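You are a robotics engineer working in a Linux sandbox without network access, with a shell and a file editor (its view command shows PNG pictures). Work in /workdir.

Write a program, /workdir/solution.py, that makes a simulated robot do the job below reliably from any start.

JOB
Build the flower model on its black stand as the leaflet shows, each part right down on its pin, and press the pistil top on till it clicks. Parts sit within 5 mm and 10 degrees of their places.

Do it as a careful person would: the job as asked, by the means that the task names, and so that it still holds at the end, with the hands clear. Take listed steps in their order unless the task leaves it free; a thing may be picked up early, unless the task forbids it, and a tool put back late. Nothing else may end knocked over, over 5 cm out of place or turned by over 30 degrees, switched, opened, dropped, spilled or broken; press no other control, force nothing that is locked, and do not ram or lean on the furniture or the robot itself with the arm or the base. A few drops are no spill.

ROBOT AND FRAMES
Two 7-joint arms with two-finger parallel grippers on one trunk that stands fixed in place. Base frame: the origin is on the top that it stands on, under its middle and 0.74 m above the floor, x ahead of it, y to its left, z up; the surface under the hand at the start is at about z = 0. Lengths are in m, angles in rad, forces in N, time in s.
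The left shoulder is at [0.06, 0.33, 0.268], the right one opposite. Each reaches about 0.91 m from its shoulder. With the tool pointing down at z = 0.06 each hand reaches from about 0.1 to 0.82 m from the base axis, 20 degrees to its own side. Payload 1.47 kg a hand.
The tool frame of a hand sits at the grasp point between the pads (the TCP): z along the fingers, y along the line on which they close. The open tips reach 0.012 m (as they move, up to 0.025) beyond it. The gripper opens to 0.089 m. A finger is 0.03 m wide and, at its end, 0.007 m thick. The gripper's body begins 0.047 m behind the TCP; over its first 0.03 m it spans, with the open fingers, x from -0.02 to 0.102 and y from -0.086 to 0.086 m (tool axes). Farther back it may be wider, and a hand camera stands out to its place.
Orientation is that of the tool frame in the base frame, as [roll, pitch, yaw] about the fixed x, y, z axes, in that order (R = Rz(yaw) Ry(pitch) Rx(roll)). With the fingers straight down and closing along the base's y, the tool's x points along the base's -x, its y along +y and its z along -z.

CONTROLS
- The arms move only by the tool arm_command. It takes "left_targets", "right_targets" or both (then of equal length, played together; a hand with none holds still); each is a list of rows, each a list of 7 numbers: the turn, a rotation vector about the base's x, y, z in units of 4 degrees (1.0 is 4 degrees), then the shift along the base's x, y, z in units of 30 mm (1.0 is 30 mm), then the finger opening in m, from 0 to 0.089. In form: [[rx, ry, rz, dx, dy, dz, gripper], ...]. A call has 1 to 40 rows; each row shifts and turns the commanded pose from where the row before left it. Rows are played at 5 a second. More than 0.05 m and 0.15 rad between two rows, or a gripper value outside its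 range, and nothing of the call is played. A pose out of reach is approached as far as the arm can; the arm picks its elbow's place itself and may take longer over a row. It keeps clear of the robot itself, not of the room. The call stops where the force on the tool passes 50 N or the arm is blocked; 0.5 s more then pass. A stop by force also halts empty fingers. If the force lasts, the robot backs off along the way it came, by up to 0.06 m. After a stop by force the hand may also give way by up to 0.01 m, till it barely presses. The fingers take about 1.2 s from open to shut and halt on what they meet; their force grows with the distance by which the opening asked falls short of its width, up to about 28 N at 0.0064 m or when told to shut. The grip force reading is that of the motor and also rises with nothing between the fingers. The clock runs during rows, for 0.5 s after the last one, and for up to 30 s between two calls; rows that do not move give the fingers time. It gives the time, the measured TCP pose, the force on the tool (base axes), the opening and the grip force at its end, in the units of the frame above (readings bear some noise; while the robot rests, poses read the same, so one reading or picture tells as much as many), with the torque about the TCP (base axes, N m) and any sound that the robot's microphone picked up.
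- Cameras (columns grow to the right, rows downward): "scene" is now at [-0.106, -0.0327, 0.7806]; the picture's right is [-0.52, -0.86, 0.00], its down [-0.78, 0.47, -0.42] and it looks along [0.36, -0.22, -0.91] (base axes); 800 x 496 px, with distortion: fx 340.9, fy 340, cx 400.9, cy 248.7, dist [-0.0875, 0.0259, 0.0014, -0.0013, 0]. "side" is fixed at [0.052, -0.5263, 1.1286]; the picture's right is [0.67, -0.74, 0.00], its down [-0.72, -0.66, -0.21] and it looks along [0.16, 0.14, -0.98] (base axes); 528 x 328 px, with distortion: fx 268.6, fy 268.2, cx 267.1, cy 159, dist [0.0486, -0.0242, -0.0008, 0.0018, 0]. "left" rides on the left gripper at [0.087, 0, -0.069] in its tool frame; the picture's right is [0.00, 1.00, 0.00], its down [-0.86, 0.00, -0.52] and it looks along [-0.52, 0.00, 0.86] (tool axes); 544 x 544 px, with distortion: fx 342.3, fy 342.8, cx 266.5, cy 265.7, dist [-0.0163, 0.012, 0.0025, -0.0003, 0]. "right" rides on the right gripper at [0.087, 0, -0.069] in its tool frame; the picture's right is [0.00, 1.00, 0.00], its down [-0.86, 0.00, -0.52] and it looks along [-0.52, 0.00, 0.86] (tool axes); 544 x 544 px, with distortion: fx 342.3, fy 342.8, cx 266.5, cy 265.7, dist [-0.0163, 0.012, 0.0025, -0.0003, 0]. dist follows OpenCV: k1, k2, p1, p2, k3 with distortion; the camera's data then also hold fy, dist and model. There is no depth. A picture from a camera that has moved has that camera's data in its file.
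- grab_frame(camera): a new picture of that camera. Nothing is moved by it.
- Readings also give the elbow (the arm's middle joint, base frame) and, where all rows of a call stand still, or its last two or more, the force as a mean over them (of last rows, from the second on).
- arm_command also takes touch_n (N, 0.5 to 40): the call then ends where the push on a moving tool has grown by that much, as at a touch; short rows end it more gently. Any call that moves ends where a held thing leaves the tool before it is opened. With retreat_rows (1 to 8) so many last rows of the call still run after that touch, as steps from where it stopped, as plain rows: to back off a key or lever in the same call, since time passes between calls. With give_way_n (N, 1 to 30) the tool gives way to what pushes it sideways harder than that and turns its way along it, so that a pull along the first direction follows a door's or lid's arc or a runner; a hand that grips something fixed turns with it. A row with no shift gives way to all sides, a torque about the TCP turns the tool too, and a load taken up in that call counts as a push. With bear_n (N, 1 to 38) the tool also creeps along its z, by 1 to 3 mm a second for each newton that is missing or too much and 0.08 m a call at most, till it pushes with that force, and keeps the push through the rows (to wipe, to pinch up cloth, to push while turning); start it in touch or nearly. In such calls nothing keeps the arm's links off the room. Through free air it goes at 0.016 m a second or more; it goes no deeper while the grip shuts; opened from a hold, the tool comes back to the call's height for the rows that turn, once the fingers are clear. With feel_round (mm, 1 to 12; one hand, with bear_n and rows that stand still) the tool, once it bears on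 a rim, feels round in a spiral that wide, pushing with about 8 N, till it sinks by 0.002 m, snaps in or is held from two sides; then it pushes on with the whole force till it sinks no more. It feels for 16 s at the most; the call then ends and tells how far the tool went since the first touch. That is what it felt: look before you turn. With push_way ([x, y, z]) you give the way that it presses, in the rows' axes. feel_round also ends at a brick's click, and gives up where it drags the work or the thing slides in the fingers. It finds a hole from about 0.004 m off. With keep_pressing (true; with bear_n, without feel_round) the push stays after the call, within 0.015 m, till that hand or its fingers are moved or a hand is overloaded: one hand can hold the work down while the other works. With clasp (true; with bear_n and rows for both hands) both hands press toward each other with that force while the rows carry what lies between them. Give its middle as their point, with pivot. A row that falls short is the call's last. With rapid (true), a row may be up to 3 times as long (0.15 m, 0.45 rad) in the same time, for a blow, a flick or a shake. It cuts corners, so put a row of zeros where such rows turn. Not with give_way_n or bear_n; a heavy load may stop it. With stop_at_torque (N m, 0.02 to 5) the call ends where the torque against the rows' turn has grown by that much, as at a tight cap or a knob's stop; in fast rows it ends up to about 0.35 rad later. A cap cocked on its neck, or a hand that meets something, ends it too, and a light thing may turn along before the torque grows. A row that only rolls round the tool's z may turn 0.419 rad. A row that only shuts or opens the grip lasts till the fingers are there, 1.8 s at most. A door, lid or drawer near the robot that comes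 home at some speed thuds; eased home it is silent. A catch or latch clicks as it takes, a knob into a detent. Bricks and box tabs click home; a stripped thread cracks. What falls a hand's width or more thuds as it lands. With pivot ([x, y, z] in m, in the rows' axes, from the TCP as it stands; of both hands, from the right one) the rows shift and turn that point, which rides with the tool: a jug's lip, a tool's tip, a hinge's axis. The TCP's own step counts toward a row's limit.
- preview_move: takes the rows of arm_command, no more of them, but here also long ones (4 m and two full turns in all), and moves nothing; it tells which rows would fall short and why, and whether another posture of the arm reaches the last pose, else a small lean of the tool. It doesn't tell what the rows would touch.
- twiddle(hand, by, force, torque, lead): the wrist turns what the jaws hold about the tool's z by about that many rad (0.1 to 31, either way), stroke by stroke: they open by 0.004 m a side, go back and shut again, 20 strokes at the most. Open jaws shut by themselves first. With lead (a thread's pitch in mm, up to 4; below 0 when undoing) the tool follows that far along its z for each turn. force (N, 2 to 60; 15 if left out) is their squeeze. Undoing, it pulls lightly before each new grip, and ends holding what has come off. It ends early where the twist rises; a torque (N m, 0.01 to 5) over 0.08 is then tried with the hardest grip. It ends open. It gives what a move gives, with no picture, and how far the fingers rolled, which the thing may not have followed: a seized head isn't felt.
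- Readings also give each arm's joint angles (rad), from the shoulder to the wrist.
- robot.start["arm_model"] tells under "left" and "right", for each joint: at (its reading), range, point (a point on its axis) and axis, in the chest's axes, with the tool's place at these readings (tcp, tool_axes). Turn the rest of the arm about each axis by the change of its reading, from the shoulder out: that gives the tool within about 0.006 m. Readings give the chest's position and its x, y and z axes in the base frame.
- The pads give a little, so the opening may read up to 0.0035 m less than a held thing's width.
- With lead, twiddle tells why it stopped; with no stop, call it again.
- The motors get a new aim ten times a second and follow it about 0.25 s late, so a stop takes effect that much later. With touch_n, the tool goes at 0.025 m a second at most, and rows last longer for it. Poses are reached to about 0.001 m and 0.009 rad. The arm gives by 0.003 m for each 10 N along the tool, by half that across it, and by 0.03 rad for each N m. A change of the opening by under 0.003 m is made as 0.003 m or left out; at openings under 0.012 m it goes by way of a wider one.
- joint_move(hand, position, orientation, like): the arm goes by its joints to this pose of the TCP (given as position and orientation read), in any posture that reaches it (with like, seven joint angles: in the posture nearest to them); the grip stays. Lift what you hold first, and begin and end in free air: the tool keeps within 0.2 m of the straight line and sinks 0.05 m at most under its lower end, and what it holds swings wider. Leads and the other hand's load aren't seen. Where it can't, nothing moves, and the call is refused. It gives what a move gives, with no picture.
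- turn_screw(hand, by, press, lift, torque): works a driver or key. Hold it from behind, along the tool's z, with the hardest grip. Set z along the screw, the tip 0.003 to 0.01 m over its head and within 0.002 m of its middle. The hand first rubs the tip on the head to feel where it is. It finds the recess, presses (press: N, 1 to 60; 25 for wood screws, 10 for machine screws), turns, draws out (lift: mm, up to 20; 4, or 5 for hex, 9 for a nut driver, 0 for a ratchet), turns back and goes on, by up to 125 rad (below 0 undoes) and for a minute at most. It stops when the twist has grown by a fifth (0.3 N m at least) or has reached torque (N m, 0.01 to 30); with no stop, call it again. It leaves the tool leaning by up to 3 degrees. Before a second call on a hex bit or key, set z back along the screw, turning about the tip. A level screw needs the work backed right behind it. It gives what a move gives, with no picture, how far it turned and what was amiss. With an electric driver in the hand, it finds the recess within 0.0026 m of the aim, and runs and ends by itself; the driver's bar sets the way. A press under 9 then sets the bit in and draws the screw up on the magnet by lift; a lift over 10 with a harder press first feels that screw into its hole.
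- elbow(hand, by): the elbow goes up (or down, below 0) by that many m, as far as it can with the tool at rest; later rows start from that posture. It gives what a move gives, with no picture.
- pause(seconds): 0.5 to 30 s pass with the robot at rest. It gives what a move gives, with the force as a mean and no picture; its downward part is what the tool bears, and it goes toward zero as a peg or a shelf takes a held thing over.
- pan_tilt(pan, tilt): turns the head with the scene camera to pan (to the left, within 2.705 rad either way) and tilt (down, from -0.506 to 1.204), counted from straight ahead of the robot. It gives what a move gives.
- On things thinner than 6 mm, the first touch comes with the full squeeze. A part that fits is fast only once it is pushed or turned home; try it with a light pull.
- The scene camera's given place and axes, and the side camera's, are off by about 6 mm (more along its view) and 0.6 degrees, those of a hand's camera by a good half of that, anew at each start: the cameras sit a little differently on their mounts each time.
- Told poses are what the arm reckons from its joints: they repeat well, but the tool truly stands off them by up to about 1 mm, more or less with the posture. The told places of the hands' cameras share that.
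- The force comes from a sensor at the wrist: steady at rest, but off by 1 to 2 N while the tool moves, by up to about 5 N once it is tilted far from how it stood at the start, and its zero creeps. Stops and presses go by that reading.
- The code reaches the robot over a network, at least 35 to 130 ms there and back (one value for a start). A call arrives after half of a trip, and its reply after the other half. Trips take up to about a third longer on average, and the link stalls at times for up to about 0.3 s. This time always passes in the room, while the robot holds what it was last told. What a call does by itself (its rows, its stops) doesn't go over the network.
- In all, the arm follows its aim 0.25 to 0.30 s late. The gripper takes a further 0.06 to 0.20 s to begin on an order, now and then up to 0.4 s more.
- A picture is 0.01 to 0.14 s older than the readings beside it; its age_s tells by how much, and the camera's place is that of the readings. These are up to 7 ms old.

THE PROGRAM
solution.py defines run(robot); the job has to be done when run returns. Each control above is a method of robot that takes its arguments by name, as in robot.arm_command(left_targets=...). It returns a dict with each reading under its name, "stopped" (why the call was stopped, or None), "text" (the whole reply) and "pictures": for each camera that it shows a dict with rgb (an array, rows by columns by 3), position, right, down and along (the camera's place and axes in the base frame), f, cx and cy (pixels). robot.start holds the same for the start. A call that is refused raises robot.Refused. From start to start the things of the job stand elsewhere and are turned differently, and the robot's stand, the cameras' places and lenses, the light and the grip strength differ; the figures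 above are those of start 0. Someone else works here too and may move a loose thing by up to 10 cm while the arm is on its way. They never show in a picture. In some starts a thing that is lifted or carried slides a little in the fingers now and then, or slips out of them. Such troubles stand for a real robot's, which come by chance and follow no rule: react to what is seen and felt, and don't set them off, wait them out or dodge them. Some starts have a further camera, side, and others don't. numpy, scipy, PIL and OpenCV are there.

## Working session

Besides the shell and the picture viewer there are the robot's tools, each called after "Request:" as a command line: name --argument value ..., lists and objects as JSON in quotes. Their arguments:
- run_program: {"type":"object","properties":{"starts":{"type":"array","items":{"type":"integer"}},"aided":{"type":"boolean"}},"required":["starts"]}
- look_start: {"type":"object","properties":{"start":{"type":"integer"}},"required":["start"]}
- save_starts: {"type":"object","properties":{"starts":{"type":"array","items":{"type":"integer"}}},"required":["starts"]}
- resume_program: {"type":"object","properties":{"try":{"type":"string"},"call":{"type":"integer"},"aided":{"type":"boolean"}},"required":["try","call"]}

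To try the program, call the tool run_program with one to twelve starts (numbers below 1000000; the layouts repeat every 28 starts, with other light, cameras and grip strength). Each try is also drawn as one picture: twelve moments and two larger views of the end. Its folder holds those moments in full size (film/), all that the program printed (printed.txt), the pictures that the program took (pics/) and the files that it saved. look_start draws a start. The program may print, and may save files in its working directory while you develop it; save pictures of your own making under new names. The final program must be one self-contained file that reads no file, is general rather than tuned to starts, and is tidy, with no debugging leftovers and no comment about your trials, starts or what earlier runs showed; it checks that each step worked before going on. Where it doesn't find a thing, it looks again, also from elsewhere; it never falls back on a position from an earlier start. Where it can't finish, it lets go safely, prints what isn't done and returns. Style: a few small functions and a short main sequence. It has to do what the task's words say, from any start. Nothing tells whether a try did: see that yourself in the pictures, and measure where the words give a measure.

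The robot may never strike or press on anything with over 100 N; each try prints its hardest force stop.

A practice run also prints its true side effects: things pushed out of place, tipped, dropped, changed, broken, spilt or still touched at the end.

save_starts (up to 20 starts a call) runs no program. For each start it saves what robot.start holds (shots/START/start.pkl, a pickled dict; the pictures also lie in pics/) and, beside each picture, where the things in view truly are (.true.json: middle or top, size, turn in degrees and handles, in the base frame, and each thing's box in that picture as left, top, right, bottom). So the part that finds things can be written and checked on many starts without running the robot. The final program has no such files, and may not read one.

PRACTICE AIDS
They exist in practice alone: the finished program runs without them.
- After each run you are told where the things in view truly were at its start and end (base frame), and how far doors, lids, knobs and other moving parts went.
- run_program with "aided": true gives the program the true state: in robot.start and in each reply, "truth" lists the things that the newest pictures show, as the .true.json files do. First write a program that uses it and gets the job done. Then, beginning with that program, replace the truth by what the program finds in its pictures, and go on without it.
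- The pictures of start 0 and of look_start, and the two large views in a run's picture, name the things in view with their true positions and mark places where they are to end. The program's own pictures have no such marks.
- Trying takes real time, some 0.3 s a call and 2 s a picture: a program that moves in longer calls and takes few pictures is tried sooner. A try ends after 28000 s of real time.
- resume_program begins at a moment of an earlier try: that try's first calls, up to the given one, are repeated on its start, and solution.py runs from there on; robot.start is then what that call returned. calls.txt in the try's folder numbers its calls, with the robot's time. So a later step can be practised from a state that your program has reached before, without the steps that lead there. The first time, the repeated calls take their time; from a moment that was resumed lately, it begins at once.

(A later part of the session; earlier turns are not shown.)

```bash
cd /workdir && cat src/c_vision.py src/c_wsearch.py
```

```text
# ---------------------------------------------------------------- cameras

WIDE = 0.0888
MOUNT = shift(0.0867, 0, -0.0692) @ turn("y", -31.109 * DEG) @ turn("z", np.pi / 2)


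def ramp(value, low, high):
    return np.clip((value - low) / (high - low), 0, 1)


def chroma(rgb):
    """Green over red and blue over green, as logarithms."""
    return np.diff(np.log(rgb.astype(np.float32) + 10), axis=-1)


def sample(image, pixels):
    """An image read between its pixels."""
    flat = np.resize(pixels.astype(np.float32), (pixels.size // 2048 + 1, 1024, 2))
    values = cv2.remap(image, flat, None, cv2.INTER_LINEAR, borderMode=cv2.BORDER_REPLICATE)
    return values.reshape(-1, *image.shape[2:])[:pixels.size // 2].reshape(pixels.shape[:-1] + image.shape[2:])


def hidden(points, triangles):
    """Which points lie behind one of the triangles; all in the camera's frame."""
    triangles = triangles[(triangles[:, :, 2] > 0.005).all(1)]
    rays, corners = points[:, :2] / points[:, 2:], triangles[:, :, :2] / triangles[:, :, 2:]
    normals = np.cross(triangles[:, 1] - triangles[:, 0], triangles[:, 2] - triangles[:, 0])
    depth = (normals * triangles[:, 0]).sum(1)
    matter = (depth < -1e-16) & ((corners.max(1) > rays.min(0, initial=9))
                                 & (corners.min(1) < rays.max(0, initial=-9))).all(1)
    triangles, normals, depth = triangles[matter], normals[matter], depth[matter]
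    walls = np.cross(triangles, np.roll(triangles, -1, 1)).astype(np.float32)
    i, j = np.nonzero((points.astype(np.float32) @ walls.transpose(1, 2, 0) < 0).all(0))
    behind = (1 - depth[j] / (points[i] * normals[j]).sum(1)) * points[i, 2] > 0.0006
    return np.bincount(i[behind], minlength=len(points)) > 0


class Camera:
    """A hand camera's own traits: its place on the tool and the colour in which it sees the table."""

    def __init__(self):
        self.mount, self.wood = MOUNT, np.array([-0.23, -0.43])

    def calibrate(self, views):
        """Finds both from pictures of the table that show the open fingers."""
        pixels = np.vstack([view.rgb[::4, ::4].reshape(-1, 3) for view in views])
        tint = chroma(pixels[(pixels[:, 0] > 120) & (pixels[:, 0] < 250)])
        self.wood = np.median(tint[(tint[:, 0] < -0.05) & (tint[:, 1] < -0.22)], axis=0)
        self.mount = MOUNT
        light = np.clip(np.percentile([view.rgb[..., 0] for view in views], 70, axis=0), 60, 130)
        light = cv2.GaussianBlur(light.astype(np.float32), (0, 0), 1.5)
        points, _, normals = (each[::2] for each in views[0].finger_outline())
        steps = np.arange(-12, 13) * MM
        offsets = grid(steps, steps, 2 * steps)
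        pixels = views[0].pixels(points - offsets[:, None])
        contrast = sample(light, pixels + 4 * normals) - sample(light, pixels - 4 * normals)
        self.mount = MOUNT @ pose(p=offsets[contrast.mean(1).argmax()])
        for reach in (6, 5, 4, 3, 2, 1.5, 1.5):
            rows = []
            for view in views:
                points, pixels, normals = view.finger_outline()
                gaps, weights = view.edges(pixels, normals, reach)
                weights *= sample(view.rgb, pixels + (3 + reach) * normals)[:, 0] > 110
                slope = view.slope(points, normals)
                rows.append(np.c_[-slope, -np.cross(points, slope), np.ones(len(gaps)), gaps, weights / len(views)])
            prior = np.diag(0.2 / np.array([0.005] * 3 + [0.01] * 3 + [1]) ** 2)
            step = solve(np.vstack(rows), reach, prior, np.r_[untwist(inv(MOUNT) @ self.mount), 0])
            self.mount = self.mount @ twist(step)
        for view in views:
            view.prepare()


class View:
    """One picture of a hand camera."""

    def __init__(self, camera, picture, position, opening):
        self.camera, self.rgb, self.dist = camera, picture["rgb"], picture["dist"]
        self.focal, self.middle = np.array([picture["f"], picture["fy"]]), np.array([picture["cx"], picture["cy"]])
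        axes = Rotation.from_matrix(np.transpose([picture[name] for name in ("right", "down", "along")]))
        self.tool = pose(axes.as_matrix() @ MOUNT[:3, :3].T, position)
        self.opening, (self.fingers, self.body) = opening, gripper(opening)
        rgb = self.rgb.astype(np.float32) + 12
        total = rgb.sum(2, keepdims=True)
        self.features = cv2.GaussianBlur(np.dstack([np.sqrt(total / 400), 4 * np.diff(rgb) / total]), (0, 0), 0.6)
        self.prepare()

    def prepare(self):
        """Rates each pixel's colour and marks the pixels that the hand doesn't cover."""
        rgb = cv2.GaussianBlur(self.rgb.astype(np.float32), (0, 0), 0.7)
        a, b = np.moveaxis(chroma(rgb) - self.camera.wood.astype(np.float32), -1, 0)
        lean = a - b * float(self.camera.wood[0] / self.camera.wood[1])
        red, clipped = rgb[..., 0], ramp(rgb[..., 0], 240, 252)
        light = red / np.percentile(red[(np.abs(a) < 0.15) & (np.abs(b) < 0.15) | (red > 245)], 60)
        pink = ramp(-lean, 0.2, 0.5) * ramp(b, 0.1, 0.3)
        self.colours = {"green": ramp(lean, 0.08, 0.25) * ramp(a, 0.05, 0.15) * (1 - clipped), "pink": pink,
                        "yellow": ramp(-b, 0.25, 0.45) * ramp(a - 0.1 * clipped, 0.2, 0.1),
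                        "pale": ramp(a + b, 0.1, 0.21) * ramp(a - b, 0.3, 0.2) * ramp(light, 0.45, 0.65),
                        "dark": ramp(light, 0.65, 0.45) * ramp(b, 0.1, 0.2),
                        "board": ramp(-a - b, 0.05, 0.25) * (1 - pink)}
        self.colours = {name: value.astype(np.float32) for name, value in self.colours.items()}
        self.hand = apply(inv(self.camera.mount), np.vstack([self.fingers.triangles, self.body.triangles]))
        self.free = np.ones(rgb.shape[:2], np.uint8)
        for corners in self.pixels(self.hand):
            cv2.fillConvexPoly(self.free, corners.round().astype(np.int32), 0)
        self.free = cv2.erode(self.free, np.ones((5, 5), np.uint8), borderValue=0).astype(np.float32)

    @property
    def T(self):
        return self.tool @ self.camera.mount

    def pixels(self, points):
        """Where points of the camera's frame lie in the picture."""
        x, y = np.moveaxis(points[..., :2] / np.maximum(points[..., 2:], 0.005), -1, 0)
        k1, k2, p1, p2 = self.dist[:4]
        r = np.minimum(x * x + y * y, 2)
        k = 1 + k1 * r + k2 * r * r + 2 * p1 * y + 2 * p2 * x
        return np.stack([x * k + p2 * r, y * k + p1 * r], -1) * self.focal + self.middle

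    def project(self, points):
        return self.pixels(apply(inv(self.T), points))

    def slope(self, points, normals):
        """How fast pixels move along their normals as the points move."""
        along = normals * self.focal / points[:, 2:]
        return np.c_[along, -(along * points[:, :2]).sum(1) / points[:, 2]]

    def outline(self, shape, T, cover=np.zeros((0, 3, 3)), creases=True):
        """Points on the visible edges of a shape (camera frame), their pixels and outward normals."""
        local = inv(self.T) @ T
        vertices = apply(local, shape.vertices)
        facing = ((shape.normals * (inv(local)[:3, 3] - shape.triangles[:, 0])).sum(1) > 0)[shape.neighbours]
        drawn = (facing[:, 0] != facing[:, 1]) | (creases & shape.creases & facing[:, 0])
        drawn &= (vertices[shape.edges, 2] > 0.02).all(1)
        ends = vertices[shape.edges[drawn]]
        way = np.diff(self.pixels(ends), axis=1)[:, 0]
        length = np.r_[0, np.cumsum(np.minimum(norm(way), 600))]
        at = np.arange(1, length[-1], max(2.5, length[-1] / 600))
        k = np.searchsorted(length, at) - 1
        points = ends[k, 0] + ((at - length[k]) / np.diff(length)[k])[:, None] * (ends[k, 1] - ends[k, 0])
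        pixels, normals = self.pixels(points), unit(way[k, ::-1] * (1, -1))
        outward = shape.normals[shape.neighbours[drawn][k]].sum(1) @ local[:3, :3].T
        normals *= np.where((self.slope(points, normals) * outward).sum(1) < 0, -1, 1)[:, None]
        seen = ((pixels > 4) & (pixels < np.array(self.rgb.shape[1::-1]) - 5)).all(1)
        beside = points + np.c_[0.3 * normals * points[:, 2:] / self.focal, np.zeros(len(k))]
        seen[seen] = ~hidden(beside[seen], np.vstack([vertices[shape.faces], cover]))
        return points[seen], pixels[seen], normals[seen]

    def finger_outline(self):
        points, pixels, normals = self.outline(self.fingers, self.tool, creases=False)
        beside = points + np.c_[2 * normals * points[:, 2:] / self.focal, np.zeros(len(points))]
        outer = ~hidden(10 * beside, apply(inv(self.camera.mount), self.fingers.triangles))
        outer &= apply(self.camera.mount, points)[:, 2] > self.fingers.vertices[:, 2].max() - 0.036
        return points[outer], pixels[outer], normals[outer]

    def edges(self, pixels, normals, reach):
        """How far along each normal the likeliest edge lies, and how clear it is."""
        steps = np.arange(-reach - 1.5, reach + 1.6, 0.5)
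        line = pixels[:, None] + normals[:, None] * steps[:, None]
        sideways = normals[:, None, ::-1] * (1, -1)
        profile = sample(self.features, np.array([line - sideways, line, line + sideways])).mean(0)
        strength, steps = norm(profile[:, 3:] - profile[:, :-3]) / 1.5, steps[1:-2] + 0.25
        peaks = (strength[:, 1:-1] >= strength[:, :-2]) & (strength[:, 1:-1] > strength[:, 2:])
        worth = peaks * np.sqrt(strength[:, 1:-1]) * np.exp(-0.5 * (steps[1:-1] / (0.8 * reach)) ** 2)
        k = worth.argmax(1) + 1
        before, best, after = (strength[np.arange(len(k)), k + d] for d in (-1, 0, 1))
        gaps = steps[k] + 0.25 * np.clip((before - after) / (before - 2 * best + after - 1e-9), -1, 1)
        return gaps, np.minimum(best / 0.06, 1) ** 2 * peaks.any(1)


def solve(rows, reach, prior, offset):
    """A robust least-squares step; rows hold slopes, gap and weight."""
    slopes, gaps, weights = rows[:, :-2], rows[:, -2], rows[:, -1]
    step = np.zeros(slopes.shape[1])
    for _ in range(6):
        w = weights / (1 + ((gaps - slopes @ step) / max(0.4, reach / 4)) ** 2)
        step = np.linalg.solve(slopes.T @ (slopes * w[:, None]) + prior, slopes.T @ (w * gaps) - prior @ offset)
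    return step


def best_views(views, point, count=5):
    """The views that show a point from nearest."""
    local = [apply(inv(view.T), [point]) for view in views]
    ring = grid([-0.02, 0, 0.02], [-0.02, 0, 0.02], [0])
    worth = [sample(view.free, view.pixels(p + ring)).mean() ** 2 / norm(p[0]) for view, p in zip(views, local)]
    return [views[i] for i in np.argsort(worth)[::-1][:count] if worth[i] > 0.4]


class Sight:
    """Some views together with what may hide a thing in them."""

    def __init__(self, views, others=()):
        self.views = views
        triangles = [apply(thing.T, thing.shape.triangles) for thing in others]
        self.covers = [np.vstack([view.hand] + [apply(inv(view.T), each) for each in triangles]) for view in views]

    def rows(self, shape, T, reach, frame=pose()):
        """How each edge point asks a shape to shift and turn in a frame."""
        rows = [np.zeros((0, 8))]
        for view, cover in zip(self.views, self.covers):
            points, pixels, normals = view.outline(shape, T, cover)
            eye = inv(frame) @ view.T
            slope = view.slope(points, normals) @ eye[:3, :3].T
            rows.append(np.c_[slope, np.cross(apply(eye, points), slope),
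                              np.transpose(view.edges(pixels, normals, reach))])
        return np.vstack(rows)

    def fit(self, shape, T, reaches=(5, 3, 2, 1.5), spread=(0.01,) * 3 + (0.3,) * 3, frame=None):
        """Fits a shape's edges to the pictures. `spread` is how far it may well stand off T."""
        frame = pose(p=apply(T, [shape.centre])[0]) if frame is None else frame
        prior, offset = np.diag(1 / np.square(spread)), np.zeros(6)
        for reach in reaches:
            step = solve(self.rows(shape, T, reach, frame), reach, prior, offset)
            T, offset = frame @ twist(step) @ inv(frame) @ T, offset + step
            frame = frame @ pose(p=step[:3])
        return T

    def support(self, shape, T):
        """The share of a shape's visible edges that the pictures bear out."""
        rows = self.rows(shape, T, 2)
        return (rows[:, -1] * np.exp(-(rows[:, -2] / 0.9) ** 2)).sum() / (len(rows) + 10)


# ---------------------------------------------------------------- finding things

COLOURS = {"petal": "pink", "stamen": "yellow", "leaf": "green", "sepal": "green", "pistil": "green",
           "cup": "green", "core": "pale"}
USUAL_TILT = {"petal": 42, "stamen": 5, "leaf": 85, "sepal": 90, "pistil": 112, "cup": 25, "core": 100}
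FLAT = (0.01, 0.01, 0.0005, 0.002, 0.002, 0.2)
LEVEL = (0.01, 0.01, 0.01, 0.001, 0.001, 0.3)
NEARLY = (0.002, 0.002, 0.001, 0.02, 0.02, 0.05)
CELL = 0.004
TABLE = grid(np.arange(-0.06, 0.68, CELL), np.arange(-1.05, 0.8, CELL), [0]).reshape(185, -1, 3)


def colour_field(views, points, colours, known=()):
    """How well the pictures agree that points have one of the colours: from -1 (not) to 1."""
    total, count, points = np.zeros(points.shape[:-1]), 0.5, points.astype(np.float32)
    for view in views:
        rating = (2 * np.max([view.colours[name] for name in colours], axis=0) - 1) * view.free
        for thing in known:
            for solid in thing.shape.solids if "board" not in thing.kind else ():
                corners = apply(inv(view.T) @ thing.T, solid[0])
                if corners[:, 2].min() > 0.02:
                    outline = cv2.convexHull(view.pixels(corners).round().astype(np.int32))
                    cv2.fillConvexPoly(rating, outline, 0)
                    cv2.polylines(rating, [outline], True, 0, 2)
        values = sample(np.dstack([rating, view.free]), view.project(points))
        total, count = total + values[..., 0], count + values[..., 1]
    return (total / count).astype(np.float32)


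def circle(radius, x=0, y=0):
    a = np.arange(24) * np.pi / 12
    return np.c_[x + radius * np.cos(a), y + radius * np.sin(a)]


def rectangle(x0, x1, y0, y1):
    return np.array([(x0, y0), (x1, y0), (x1, y1), (x0, y1)])


def stand_out(image, outline, yaw=0.0, width=3):
    """How much an outline (mm), set on each cell of a top view, differs from what is around it."""
    cells = apply(turn("z", yaw), np.c_[outline, 0 * outline[:, 0]])[:, 1::-1] * MM / CELL
    half = int(np.abs(cells).max()) + width + 2
    inside = cv2.fillConvexPoly(np.zeros((2 * half + 1,) * 2, np.uint8), (16 * (cells + half)).astype(np.int32), 1, shift=4)
    brush = cv2.getStructuringElement(cv2.MORPH_ELLIPSE, (2 * width + 1,) * 2)
    inner, outer = inside - cv2.erode(inside, brush), cv2.dilate(inside, brush) - inside
    return cv2.filter2D(image, -1, inner / inner.sum() - outer / outer.sum(), borderType=cv2.BORDER_CONSTANT)


def locate(views, marks, allowed, yaws=(0,), known=()):
    """Where on the table some marks (colours, height, outline) show best."""
    tops = [colour_field(views, TABLE + (0, 0, z * MM), colours, known) for colours, z, _ in marks]
    scores = np.array([sum(stand_out(top, mark[2], yaw * DEG) for top, mark in zip(tops, marks)) for yaw in yaws])
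    k, i, j = np.unravel_index(np.where(allowed, scores, -9).argmax(), scores.shape)
    return pose(p=TABLE[i, j]) @ turn("z", yaws[k] * DEG)


def find_stand(views, seated):
    """The pose of the stand, which may bear some parts already."""
    shape = SHAPES["stand"]
    T = locate(views, [(["green"], 72, circle(71)), (["green", "dark"], 18, circle(100))], True)
    whole = Shape(shape.solids + [placed(part.seat, solid) for part in seated for solid in part.shape.solids], 0.02)
    sight = Sight(best_views(views, T[:3, 3] + (0, 0, 0.07), 4))
    T = max((sight.fit(whole, T @ turn("z", yaw * DEG), (5, 3, 2), FLAT) for yaw in range(0, 360 if seated else 72, 9)),
            key=lambda T: sight.support(whole, T))
    if not seated:
        sight = Sight(best_views(views, T[:3, 3], 8), [Thing("stand", T @ shift(z=-0.002))])
        pins = Shape([placed(seat, FLAT_PIN) for seat in SEATS["leaf"]])
        T = max((T @ turn("z", yaw * DEG) for yaw in range(0, 360, 72)), key=lambda T: sight.support(pins, T))
    return Sight(sight.views).fit(whole, T, (2, 1.5), FLAT)


def find_furnishings(views, stand):
    """The things around the stand that must be left alone."""
    ahead, left = np.moveaxis(TABLE[..., :2] - stand.T[:2, 3], -1, 0)
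    board = [(["board"], 10, rectangle(-119, 119, -126, 126))]
    spices = [(["green"], 85, circle(9, -32, 0)), (["yellow"], 85, circle(9, -32, -58)),
              (["dark"], 15, circle(9, -102, 75)), (["dark"], 105, circle(7, 35, 0))]
    found = {}
    for kind, marks, allowed, yaws in (
            ("left board", board, (left > 0.2) & (left < 0.4), range(-16, 17, 2)),
            ("right board", board, (left < -0.2) & (left > -0.4), range(-16, 17, 2)),
            ("leaflet", [(["pale"], 8, rectangle(0, 200, -210, 210))], (ahead > 0.08) & (abs(left) < 0.2), range(-10, 11)),
            ("spices", spices, abs(left) > 0.3, [0])):
        T = locate(views, marks, allowed, yaws, [stand])
        if kind != "spices":
            T = Sight(best_views(views, T[:3, 3], 6), [stand]).fit(SHAPES[kind], T, (5, 3, 2), FLAT)
        found[kind] = Thing(kind, T)
    return found


def pale_samples(kind):
    """Which of a part's surface samples are cream and not of its main colour."""
    x, _, z = SHAPES[kind].samples.T
    return {"petal": x < 0.042, "stamen": z < 0.044}.get(kind, x > 1)


def attitudes(kind):
    """Rotations that cover all ways in which a part may lie."""
    if kind in BLADED:
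        tilts = [(k * 2.39996, np.arccos(1 - k / 54.5)) for k in range(110)]
    else:
        tilts = [(0, tilt * DEG) for tilt in ((0, 90) if kind == "core" else (0, 70, 80, 90, 98, 110, 180))]
    angles = [(*tilt, yaw * DEG) for tilt in tilts for yaw in range(0, 360, 15 if kind in BLADED or tilt[1] else 360)]
    return Rotation.from_euler("zyz", angles).as_matrix()


def likelihood(kind, R):
    return np.where(R[..., 2, 2] > np.cos(USUAL_TILT[kind] * DEG), 1, 0.8)


def guesses(kind, views, spot, known, count):
    """The resting poses near a spot that cover most of a part's colours in the pictures."""
    shape, pale, step, random = SHAPES[kind], pale_samples(kind), 0.0025, np.random.default_rng(0)
    anchor = shape.samples[~pale].mean(0)
    reach = norm(shape.vertices - anchor).max() + 0.022
    cells = grid(*np.array([np.arange(-reach, reach, step)] * 2) + spot[:2, None], np.arange(0, 0.1, step))
    size = np.r_[np.full(2, len(np.arange(-reach, reach, step))), 40]
    strides = np.array([size[1] * size[2], size[2], 1])
    field = np.concatenate([colour_field(views, cells, [colour], known) for colour in [COLOURS[kind], "pale"][:1 + pale.any()]])
    looks = unit(np.array([view.T[:3, 3] for view in views]) - spot)

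    def rate(R, places, samples, offsets=np.zeros((1, 3))):
        across = np.swapaxes(R, 1, 2)
        points = (shape.samples[:samples] - anchor) @ across + places[:, None] - cells[0]
        shown = np.maximum(shape.sample_normals[:samples] @ across @ looks.T, 0).mean(-1).astype(np.float32)
        index = np.clip((points / step).round().astype(int), 0, size - 1) @ strides + len(cells) * pale[:samples]
        return np.array([(field.take(index + jump, mode="clip") * shown).mean(1)
                         for jump in (offsets / step).round().astype(int) @ strides]) * likelihood(kind, R)

    def resting(R):
        return -((shape.vertices - anchor) @ R[:, 2].T).min(0)

    R = attitudes(kind)
    places = np.c_[np.tile(spot[:2], (len(R), 1)), resting(R)]
    offsets = grid(np.arange(-3, 4) * 0.005, np.arange(-3, 4) * 0.005, [0, BOARD_TOP])
    scores = rate(R, places, 80, offsets)
    places, scores = places + offsets[scores.argmax(0)], scores.max(0)
    marks = ((shape.samples[:20] * (1 if kind in BLADED else (0, 0, 1))) - anchor) @ np.swapaxes(R, 1, 2) + places[:, None]
    found, least = [], max(0, 0.5 * scores.max())
    while len(found) < count and scores.max() > least:
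        i = scores.argmax()
        scores[norm(marks - marks[i]).mean(1) < 0.2 * shape.radius] = -1
        best, place = R[i], places[i]
        for scale in (1, 0.7, 0.4):
            steps = random.normal(0, scale, (100, 6)) * (np.arange(100) > 0)[:, None]
            turns, moved = Rotation.from_rotvec(0.1 * steps[:, 3:]).as_matrix() @ best, place + 0.002 * steps[:, :3]
            moved[:, 2] = np.clip(moved[:, 2], resting(turns), resting(turns) + BOARD_TOP)
            k = rate(turns, moved, 250)[0].argmax()
            best, place = turns[k], moved[k]
        found.append(pose(best, place) @ pose(p=-anchor))
    return found


def colour_share(thing, sight, offset=-1.5):
    """How much a part's colours show along its outline, some pixels outside or inside it."""
    values = [0.0]
    for view, cover in zip(sight.views, sight.covers):
        _, pixels, normals = view.outline(thing.shape, thing.T, cover, creases=False)
        colour = view.colours[COLOURS[thing.kind]] + pale_samples(thing.kind).any() * view.colours["pale"]
        values += list(sample(colour, pixels + offset * normals))
    return np.mean(values)


def rating(thing, sight):
    """How well a part's edges and colours agree with the pictures, from 0 to 1."""
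    contrast = colour_share(thing, sight) - colour_share(thing, sight, 4)
    return sight.support(thing.shape, thing.T) * (0.5 * ramp(contrast, 0, 0.15) + 0.5 * ramp(contrast, 0, 0.7))


def levelled(T):
    """The pose without its tilt, or with its axis level if it lies."""
    axis = T[:3, 2]
    aim = np.array([0, 0, np.sign(axis[2])]) if abs(axis[2]) > 0.7 else unit(axis * (1, 1, 0))
    return pose(Rotation.align_vectors(aim, axis)[0].as_matrix() @ T[:3, :3], T[:3, 3])


def refine(kind, sight, T):
    """A part fitted from a first guess, with its rating as `worth`."""
    shape = SHAPES[kind]
    fits = [(Thing(kind, sight.fit(shape, T)), 1)]
    if kind in ("cup", "core"):
        middle = pose(p=shape.centre)
        fits.append((Thing(kind, sight.fit(shape, levelled(T @ middle) @ inv(middle), spread=LEVEL)), 1.15))
    for thing, bonus in fits:
        lowest = thing.points[:, 2].min()
        thing.worth = (bonus * rating(thing, sight) * likelihood(kind, thing.T)
                       * ramp(lowest, -0.008, -0.002) * ramp(lowest, 0.03, 0.013))
    return max((thing for thing, _ in fits), key=lambda thing: thing.worth)


def find_part(kind, views, spot, known, hints=()):
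    """The best fit of a part that lies near a spot."""
    near = [thing for thing in known if norm(thing.centre - spot) < thing.shape.radius + 0.12]
    sight = Sight(best_views(views, spot), near)
    starts = list(hints) + (guesses(kind, sight.views, spot, near, 7) if sight.views else [])
    return max((refine(kind, sight, T) for T in starts), key=lambda thing: thing.worth, default=Thing(kind, pose(p=spot)))


def find_parts(views, known, wanted):
    """Finds as many as it can of the wanted parts (a list of kinds), the likeliest spots first."""
    found, spots = [], TABLE.reshape(-1, 3) + (0, 0, 0.02)
    for colour, heights, radius in (("pink", range(20, 62, 7), 27), ("yellow", (8, 18, 60, 66), 7),
                                    ("green", range(8, 45, 5), 14), ("pale", (14, 22, 32), 10)):
        kinds, offers = [kind for kind in wanted if COLOURS[kind] == colour], []
        if not kinds:
            continue
        tops = [colour_field(views, TABLE + (0, 0, z * MM), [colour], known + found) for z in heights]
        if radius > 10:
            lure = 1.5 * cv2.GaussianBlur(ramp(np.max(tops, axis=0), 0, 0.6), (0, 0), radius / 10).ravel()
        else:
            lure = np.max([np.minimum(stand_out(top, circle(radius), width=1 + radius // 5), 1.5 * top + 0.7)
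                           for top in tops], axis=0).ravel()
        for _ in range(len(kinds) + 10):
            sure = [thing for thing in offers if thing.worth > 0.35]
            if lure.max() < 0.3 or all([thing.kind for thing in sure].count(k) >= kinds.count(k) for k in kinds):
                break
            spot = spots[lure.argmax()]
            lure[norm(spots - spot) < 0.018] = 0
            thing = max((find_part(kind, views, spot, known + found + sure) for kind in sorted(set(kinds))),
                        key=lambda thing: thing.worth)
            if thing.worth > 0.2:
                offers.append(thing)
            if thing.worth > 0.35:
                lure[cKDTree(thing.points[:, :2]).query(spots[:, :2], distance_upper_bound=0.01)[0] < 1] = 0
        for thing in sorted(offers, key=lambda thing: -thing.worth):
            if thing.kind in kinds and not any(overlap(thing, other) for other in found):
                found.append(thing)
                kinds.remove(thing.kind)
    return found


def overlap(one, other):
    return (cKDTree(other.points).query(one.points, distance_upper_bound=0.004)[0] < 1).mean() > 0.25
```

```bash
cd /workdir && cat src/d_arm.py src/e_cell.py
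```

```text
# ---------------------------------------------------------------- arms

HAND_BALLS = MM * np.array([
    (0, 0, -240, 50), (0, 0, -185, 45), (0, -18, -135, 44), (0, 18, -135, 44), (4, -28, -80, 38),
    (4, 28, -80, 38), (95, 0, -81, 24), (62, 0, -110, 18), (-40, 0, -105, 26), (0, -62, -58, 28),
    (0, 62, -58, 28), (0, -36, -12, 28), (0, 36, -12, 28), (0, 0, 5, 28)])
WRIST_BALL, HAND_BALL = 11, 15
TRUNK_BALLS = np.array([(0, 0, z, 0.05) for z in np.arange(0.0, 0.7, 0.05)] + [(-0.06, 0, 0.76, 0.13)])


def spin(axis, angles):
    K = np.cross(np.eye(3), axis)
    a = angles[..., None, None]
    return np.eye(3) + np.sin(a) * K + (1 - np.cos(a)) * (K @ K)


def turned(R, v):
    return (R @ v[..., None])[..., 0]


def angle_about(axis, u, v):
    return np.arctan2(np.cross(u, v) @ axis, (u * v).sum(-1) - (u @ axis) * (v @ axis))


def two_angles(first, second, u, v, branch):
    """Turns about two square axes that take u to v; NaN where there are none."""
    a, b = v @ first, u @ second
    with np.errstate(invalid="ignore"):
        c = branch * np.sqrt((u * u).sum(-1) - a * a - b * b)
    mid = a[..., None] * first + b[..., None] * second + c[..., None] * np.cross(first, second)
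    return angle_about(first, mid, v), angle_about(second, u, mid)


class Chain:
    """Kinematics of one arm, with balls that cover its links."""

    def __init__(self, start, hand):
        model, chest = start["arm_model"][hand], np.array(start["chest position"])
        self.at, self.limits = np.array(model["at"]), np.array(model["range"])
        self.points, self.axes = model["point"] + chest, unit(np.array(model["axis"]))
        axes = Rotation.from_matrix(np.transpose(model["tool_axes"])).as_matrix()
        self.tool = pose(axes, model["tcp"] + chest)
        self.shoulder, _, top, elbow, wrist = self.points[:5]
        w, up = self.axes, unit(top - self.shoulder)
        back = w[4] * np.sign(w[4] @ (elbow - wrist))
        balls = [(0, self.shoulder + side * 0.05 * w[1], 0.058) for side in (-1, 1)]
        balls += [(1, self.shoulder + 0.1 * up + side * 0.04 * w[1], 0.052) for side in (-1, 1)]
        balls += [(1, self.shoulder + 0.18 * up, 0.058), (2, self.shoulder + 0.25 * up, 0.055)]
        balls += [(2, elbow + side * 0.045 * w[3], 0.056) for side in (-1, 1)]
        balls += [(3, (wrist + 0.2 * back + elbow) / 2, 0.07), (3, wrist + 0.18 * back, 0.055)]
        balls += [(4, wrist + 0.09 * back, 0.06)]
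        balls += [(4, wrist + side * 0.035 * w[5], 0.05) for side in (-1, 1)]
        balls += [(6, apply(self.tool, [ball[:3]])[0], ball[3]) for ball in HAND_BALLS]
        self.links, self.centres, self.radii = (np.array(column) for column in zip(*balls))

    def frames(self, q):
        """How far each link has moved from the model's posture, for a stack of postures."""
        frames = np.zeros(q.shape + (4, 4))
        for i in range(7):
            R = spin(self.axes[i], q[..., i] - self.at[i])
            step = frames[..., i, :, :]
            step[..., :3, :3], step[..., :3, 3], step[..., 3, 3] = R, self.points[i] - R @ self.points[i], 1
            if i:
                frames[..., i, :, :] = frames[..., i - 1, :, :] @ step
        return frames

    def forward(self, q):
        """Tool poses and ball centres for a stack of postures."""
        frames = self.frames(q)
        links = frames[..., self.links, :3, :]
        return frames[..., 6, :, :] @ self.tool, turned(links[..., :3], self.centres) + links[..., 3]

    def inverse(self, T, samples=48):
        """Postures for a stack of tool poses, by last joint and branch; NaN where none is."""
        w, (shoulder, _, _, elbow, wrist, _, flange) = self.axes, self.points
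        d7 = np.linspace(*self.limits[6] * 0.94, samples)[:, None, None] - self.at[6]
        G = (T @ inv(self.tool))[:, None, None, None]
        R = G[..., :3, :3] @ spin(w[6], -d7)
        centre = G[..., :3, :3] @ flange + G[..., :3, 3] + R @ (wrist - flange)
        reach, fore, upper = shoulder - centre, wrist - elbow, shoulder - elbow
        bend = angle_about(w[3], fore, upper)
        with np.errstate(invalid="ignore"):
            inner = np.arccos((fore @ fore + upper @ upper - norm(reach) ** 2)
                              / (2 * norm(fore) * norm(upper)))
        d4 = bend - np.sign(bend) * inner
        d5, d6 = two_angles(w[4], w[5], turned(np.swapaxes(R, -1, -2), reach),
                            spin(w[3], -d4) @ upper - fore, np.array([[1], [-1]]))
        R = R @ spin(w[5], -d6) @ spin(w[4], -d5) @ spin(w[3], -d4)
        d1, d2 = two_angles(w[0], w[1], w[2], R @ w[2], np.array([1, -1]))
        d3 = angle_about(w[2], w[1], spin(w[1], -d2) @ spin(w[0], -d1) @ R @ w[1])
        q = np.stack(np.broadcast_arrays(d1, d2, d3, d4, d5, d6, d7), -1) + self.at
        middle = self.limits.mean(1)
        q = (q - middle + np.pi) % (2 * np.pi) - np.pi + middle
        return q.reshape(len(T), -1, 7)

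    def slack(self, q):
        """How far a posture is from its nearest joint limit or from a stretched elbow."""
        ends = np.minimum(q - self.limits[:, 0], self.limits[:, 1] - q).min(-1)
        return np.minimum(ends, q[..., 3] - 0.55)


class Arm:
    """One arm: its readings, its commanded pose and its safe ways through the room."""

    def __init__(self, robot, hand, readings):
        self.robot, self.hand, self.readings = robot, hand, readings
        self.chain = Chain(robot.start, hand)
        self.column = np.array([(*self.chain.shoulder[:2], z, 0.054) for z in (0.02, 0.08, 0.14, 0.2)])
        self.aim, self.asked, self.camera = self.tool, WIDE, Camera()
        self.other, self.rest, self.bulk, self.wall = None, None, self.balls(), 0.64
        self.refused = np.zeros((0, 7))

    def read(self, name):
        return np.array(self.readings[f"{self.hand}_{name}"])

    @property
    def posture(self):
        return self.read("joint angles")

    @property
    def opening(self):
        return float(self.read("opening"))

    @property
    def tool(self):
        return pose(Rotation.from_euler("xyz", self.read("orientation")).as_matrix(), self.read("position"))

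    def call(self, control, **arguments):
        reply = getattr(self.robot, control)(**arguments)
        self.readings.update(reply)
        return reply

    def move(self, T, opening=None, stride=0.03, **options):
        """Goes straight to a tool pose. Tells whether it got there without a stop."""
        self.asked = self.asked if opening is None else float(np.clip(opening, 0, WIDE))
        way = T[:3, 3] - self.aim[:3, 3]
        swing = Rotation.from_matrix(T[:3, :3] @ self.aim[:3, :3].T).as_rotvec()
        count = int(np.clip(np.ceil(max(norm(way) / stride, norm(swing) / 0.12)), 1, 40))
        row = [*(swing / count / (4 * DEG)).tolist(), *(way / count / 0.03).tolist(), self.asked]
        stopped = self.call("arm_command", **{f"{self.hand}_targets": [row] * count}, **options)["stopped"]
        if stopped:
            share = np.clip((self.tool - self.aim)[:3, 3] @ way / (way @ way + 1e-12), 0, 1)
            T = pose(Rotation.from_rotvec(share * swing).as_matrix() @ self.aim[:3, :3],
                     self.aim[:3, 3] + share * way)
        astray = norm((self.tool - T)[:3, 3]) > 0.006
        self.aim = self.tool if astray else T
        return not (stopped or astray)

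    def grip(self, opening):
        if opening != self.asked:
            self.move(self.aim, opening)

    def picture(self):
        picture = self.call("grab_frame", camera=self.hand)["pictures"][self.hand]
        return View(self.camera, picture, self.read("position"), self.opening)

    def balls(self):
        """Centres and radii of the whole arm as it stands."""
        return np.vstack([np.c_[self.chain.forward(self.posture)[1], self.chain.radii], self.column])

    def clearance(self, q, room, load=None, with_hand=True):
        """The least gap of each posture to the room, the other arm and the robot itself."""
        tool, centres = self.chain.forward(q)
        radii = self.chain.radii
        if with_hand and load is not None:
            centres = np.concatenate([centres, apply(tool, load)], -2)
            radii = np.r_[radii, np.full(len(load), 0.012)]

        def gaps(mine, balls):
            apart = norm(centres[:, mine, None] - balls[..., None, :, :3])
            return (apart - radii[mine, None] - balls[..., None, :, 3]).min((1, 2))

        outer = slice(4, None if with_hand else HAND_BALL)
        free = np.minimum(room.query(centres[:, outer], distance_upper_bound=0.15)[0],
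                          np.minimum(centres[:, outer, 2], self.wall - centres[:, outer, 0])) - radii[outer]
        upper = np.concatenate([centres[:, :6], np.broadcast_to(radii[:6, None], (len(q), 6, 1))], -1)
        own = np.minimum(gaps(slice(WRIST_BALL, outer.stop), self.column), gaps(slice(WRIST_BALL, None), upper) - 0.005)
        return np.min([free.min(1), gaps(outer, np.vstack([TRUNK_BALLS, self.other.bulk])), own + 0.02 * (not with_hand),
                       0.2 * (np.abs(q[:, None] - self.refused)[..., 1:6].max(2).min(1, initial=9) - 0.15)], axis=0)

    def postures(self, path, room, load=None):
        """The best posture for the first of some tool poses that also serves the rest, and its cost."""
        q = self.chain.inverse(np.array(path))
        slack = self.chain.slack(q).min(0)
        fit = (slack > 0.08) & (np.abs(np.diff(q, axis=0)).max((0, 2), initial=0) < 1.5)
        q, slack = q[:, fit], slack[fit]
        elbow = self.chain.forward(q[0])[1][:, 6:8, 2].mean(1) - self.chain.shoulder[2]
        travel = np.abs(q[0] - self.posture) @ [1, 1, 0.6, 1, 0.8, 0.6, 0.3]
        costs = (0.12 * travel + 3 * np.maximum(0.35 - slack, 0) + 5 * np.maximum(0.24 - elbow, 0)
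                 + 0.15 * np.abs(q[0, :, 2]))
        best = None, np.inf
        for some in np.split(costs.argsort(), [8, 32]):
            if len(some) and costs[some[0]] < best[1] - 0.2:
                gap = np.min([self.clearance(each[some], room, load, not i) for i, each in enumerate(q)], axis=0)
                totals = np.where(gap > 0.008, costs[some] + 30 * np.maximum(0.035 - gap, 0), np.inf)
                if totals.min() < best[1]:
                    best = q[0, some[totals.argmin()]], totals.min()
        return best

    def route(self, goal, room, load):
        """Postures between which straight joint moves lead clear from here to the goal."""
        ends, random = np.array([self.posture, goal]), np.random.default_rng(len(self.refused))
        least = self.clearance(ends, room, load) - 0.003

        def toward(a, b, growth):
            """The farthest free posture on the way from a to b; the margin grows away from the ends."""
            steps = np.linspace(a, b, 2 + int(np.abs(b - a).max() / 0.06))
            margins = np.minimum(0.03, (least + growth * np.abs(steps[:, None] - ends).max(2)).min(1))
            blocked = self.clearance(steps, room, load) < margins
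            return steps[max(0, blocked.argmax() - 3)] if blocked.any() else b

        trees, via = [[[ends[0]]], [[ends[1]]]], ends[0]
        for attempt in range(1500):
            growth = 0.05 if attempt < 300 else 0
            for tree in trees[::-1 if attempt % 2 else 1]:
                branch = min(tree, key=lambda branch: norm(branch[-1] - via))
                via = toward(branch[-1], via, growth)
                tree.append(branch + [via])
            if np.array_equal(trees[0][-1][-1], trees[1][-1][-1]):
                break
            via = ends[0] + random.random() * (ends[1] - ends[0]) + random.normal(0, 1, 7) * random.random()
            via = np.clip(via, *(self.chain.limits + (0.15, -0.15)).T)
        else:
            self.refused = np.vstack([self.refused, goal])
            raise Trouble(f"no free way for the {self.hand} arm")
        way, short = trees[0][-1] + trees[1][-1][-2::-1], [0]
        while short[-1] < len(way) - 1:
            short.append(next((i for i in range(len(way) - 1, short[-1] + 1, -1)
                               if toward(way[short[-1]], way[i], growth) is way[i]), short[-1] + 1))
        return [way[i] for i in short]

    def pieces(self, start, goal):
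        """The ends of the pieces of a straight joint move, each short enough to keep the tool near a line."""
        places = self.chain.forward(np.linspace(start, goal, 15))[0][:, :3, 3]
        off_line = norm(places - np.linspace(places[0], places[-1], 15)).max()
        if off_line > 0.12 or places[:, 2].min() < min(places[0, 2], places[-1, 2]) - 0.025:
            return self.pieces(start, (start + goal) / 2) + self.pieces((start + goal) / 2, goal)
        return [goal]

    def swing(self, posture):
        """Moves by the joints. Tells whether the arm took on just that posture."""
        T = self.chain.forward(posture)[0]
        try:
            self.call("joint_move", hand=self.hand, position=T[:3, 3].tolist(), like=posture.tolist(),
                      orientation=Rotation.from_matrix(T[:3, :3]).as_euler("xyz").tolist())
        except self.robot.Refused:
            self.refused = np.vstack([self.refused, posture])
            return False
        self.aim = T if norm((self.tool - T)[:3, 3]) < 0.006 else self.tool
        if self.aim is not T:
            raise Trouble(f"the {self.hand} arm was stopped on its way")
        return np.abs(self.posture - posture).max() < 0.3

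    def travel(self, goal, room, load=None):
        """Goes through free air to a posture."""
        for _ in range(4):
            way = self.route(goal, room, load)
            all(self.swing(posture) for start, end in zip(way, way[1:]) for posture in self.pieces(start, end))
            if np.allclose(self.aim, self.chain.forward(goal)[0]):
                return
            if self.clearance(goal[None], room, load)[0] < 0:
                break
        raise Trouble(f"the {self.hand} arm doesn't take that way")


# ---------------------------------------------------------------- the work place

def aimed(eye, target, heading):
    """The tool pose whose camera looks from eye to target, with the fingers on the side of `heading`."""
    along, side = unit(np.subtract(target, eye)), np.array([np.cos(heading), np.sin(heading), 0])
    down = unit(side - (side @ along) * along)
    return pose(np.c_[np.cross(down, along), down, along], eye) @ inv(MOUNT)


class Cell:
    """The arms and all that is known of the things on the table."""

    def __init__(self, robot):
        readings = dict(robot.start)
        self.arms = left, right = [Arm(robot, hand, readings) for hand in ("left", "right")]
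        left.other, right.other = right, left
        self.things, self.stand, self.surveys = [], None, 0
        self.fixtures = [Thing("trunk", pose())] + [Thing("column", shift(*arm.chain.shoulder[:2])) for arm in self.arms]

    def others(self, *left_out):
        return [thing for thing in self.things + self.fixtures if thing not in left_out]

    def around(self, part, reach):
        """The things that come within reach of a part, the nearest first."""
        tree = cKDTree(part.points)
        gaps = {thing: tree.query(thing.points, distance_upper_bound=reach)[0].min() for thing in self.others(part)}
        return sorted((thing for thing in gaps if gaps[thing] < reach), key=gaps.get)

    def loose(self, kinds=SEATS):
        return [thing for thing in self.things if thing.kind in kinds and thing.seat is None]

    def seated(self):
        return [thing for thing in self.things if thing.seat is not None]

    def free_seats(self, kind):
        return [seat for seat in SEATS[kind] if not any(part.seat is seat for part in self.things)]

    def flower(self, kinds=SEATS):
        """The parts as they are to sit in the end."""
        return [Thing(kind, self.stand.T @ seat) for kind in kinds for seat in SEATS[kind]]

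    def place_stand(self, T):
        """Notes where the stand is, with the parts that sit on it."""
        for thing in self.seated():
            thing.T = T @ inv(self.stand.T) @ thing.T
        self.stand.T = T

    def room(self, *left_out):
        """The points that the arms keep off; a cautious guess as long as nothing is known."""
        if not self.things:
            return cKDTree(np.vstack([grid(np.arange(x, 0.7, 0.03), np.arange(y, 1, 0.03), [z])
                                      for x, y, z in ((0.2, -1, 0.12), (0.46, -0.7, 0.2), (0.5, -0.7, 0.29))]))
        points = np.vstack([thing.points for thing in self.others(*left_out, *self.fixtures[1:])])
        return cKDTree(points[np.unique((points // 0.008) @ (1, 1e3, 1e6), return_index=True)[1]])

    def go(self, arm, poses):
        """Brings the tool to the best reachable of some poses."""
        room = self.room()
        goal, _ = min((arm.postures([T], room) for T in poses), key=lambda found: found[1])
        if goal is None:
            raise Trouble(f"the {arm.hand} arm doesn't reach there")
        arm.travel(goal, room)

    def park(self, arm):
        """Takes an arm out of the other's way."""
        if arm.rest is None:
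            place = (0.12, 0.7 * np.sign(arm.chain.shoulder[1]), 0.38)
            self.go(arm, [pose(p=place) @ pointing_down(heading) for heading in np.arange(8) * np.pi / 4])
            arm.rest, arm.bulk = arm.posture, arm.balls()
        elif np.abs(arm.posture - arm.rest).max() > 0.15:
            arm.travel(arm.rest, self.room())

    def overview(self, arm, ys, xs):
        """Pictures of a stretch of the table from above."""
        self.park(arm.other)
        arm.grip(WIDE)
        views = []
        for i, y in enumerate(ys):
            for x in xs[::1 if i % 2 else -1]:
                x = max(x, 0.25) if abs(y - arm.chain.shoulder[1]) < 0.11 else x
                with suppress(Trouble):
                    self.go(arm, [aimed((x, y, 0.41), (x, y, 0), heading) for heading in np.arange(12) * np.pi / 6])
                    views.append(arm.picture())
        if arm.camera.mount is MOUNT:
            arm.camera.calibrate(views)
        return views

    def survey(self):
        """Looks over the whole table, each time from other places, and finds all things anew."""
        ys, xs = np.arange(-0.81, 0.6, 0.19) + 0.06 * (self.surveys % 3), (0.16 - 0.05 * (self.surveys % 2), 0.41)
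        self.surveys += 1
        views = self.overview(self.arms[1], ys[:4], xs) + self.overview(self.arms[0], ys[4:], xs)
        self.stand = self.stand or Thing("stand", pose())
        self.place_stand(find_stand(views, self.seated()))
        furnishings = find_furnishings(views, self.stand)
        known = [self.stand, *furnishings.values(), *self.seated()]
        self.things = known + find_parts(views, known, [kind for kind in SEATS for _ in self.free_seats(kind)])
        for arm in self.arms:
            arm.wall = furnishings["leaflet"].points[:, 0].max() + 0.055
        log("survey", fmt(self.stand.T), " ".join(f"{t.kind[:3]}{100 * t.worth:.0f}" for t in self.loose()))  #D

    def looks(self, arm, subject, distance=0.21):
        """Yields pictures of a thing, each from another side."""
        self.park(arm.other)
        room, target = self.room(), subject.centre
        ways = np.array([apply(turn("z", around * DEG) @ turn("y", off * DEG), [(0, 0, 1)])[0]
                         for off in (12, 38) for around in range(0, 360, 90 if off < 20 else 45)])
        screens = cKDTree(np.vstack([thing.points for thing in self.others(subject)]))
        rays = target + ways[:, None] * np.arange(0.03, distance, 0.006)[:, None]
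        penalty = 0.8 * (screens.query(rays, distance_upper_bound=0.008)[0] < 1).any(1)
        for extra in (0, 0.06, 0.12):
            choices = [(k, aimed(target + (distance + extra) * way, target, heading))
                       for k, way in enumerate(ways) for heading in np.arange(6) * np.pi / 3]
            while True:
                choices.sort(key=lambda choice: penalty[choice[0]] + 0.3 * norm(untwist(inv(arm.tool) @ choice[1])[3:]))
                found = ((k, *arm.postures([T], room)) for k, T in choices if penalty[k] < 5)
                found = list(islice((each for each in found if each[1] is not None), 12))
                if not found:
                    break
                k, goal, _ = min(found, key=lambda each: each[2] + penalty[each[0]])
                arm.travel(goal, room)
                arm.grip(WIDE)
                yield arm.picture()
                penalty += 9 * ramp(ways @ ways[k], np.cos(50 * DEG), np.cos(20 * DEG)) ** 2

    def inspect(self, arm, part):
        """Finds from close by just how a loose part and its neighbours lie. Gives the pictures."""
        looks, views = self.looks(arm, part), []
        spot = apply(part.T, part.shape.samples[~pale_samples(part.kind)]).mean(0)
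        for more in (2, 2):
            views += islice(looks, more)
            found = find_part(part.kind, views, spot, self.others(part), [part.T])
            log("  inspect", part.kind, len(views), round(found.worth, 2), "moved", (found.centre - part.centre) / MM, "tilt", round(tiltof(found.T)))  #D
            if found.worth > 0.45:
                break
        if found.worth < 0.25 or any(overlap(found, other) for other in self.others(part)):
            self.things.remove(part)
            raise Trouble(f"a {part.kind} is no longer where it was")
        part.T = found.T
        for other in self.around(part, 0.06):
            if other in self.loose() or "board" in other.kind:
                sight = Sight(views, self.around(other, 0.06))
                T = sight.fit(other.shape, other.T, (4, 2, 1.5), FLAT if "board" in other.kind else NEARLY)
                other.T = T if sight.support(other.shape, T) > max(0.4, sight.support(other.shape, other.T)) else other.T
        return views
```

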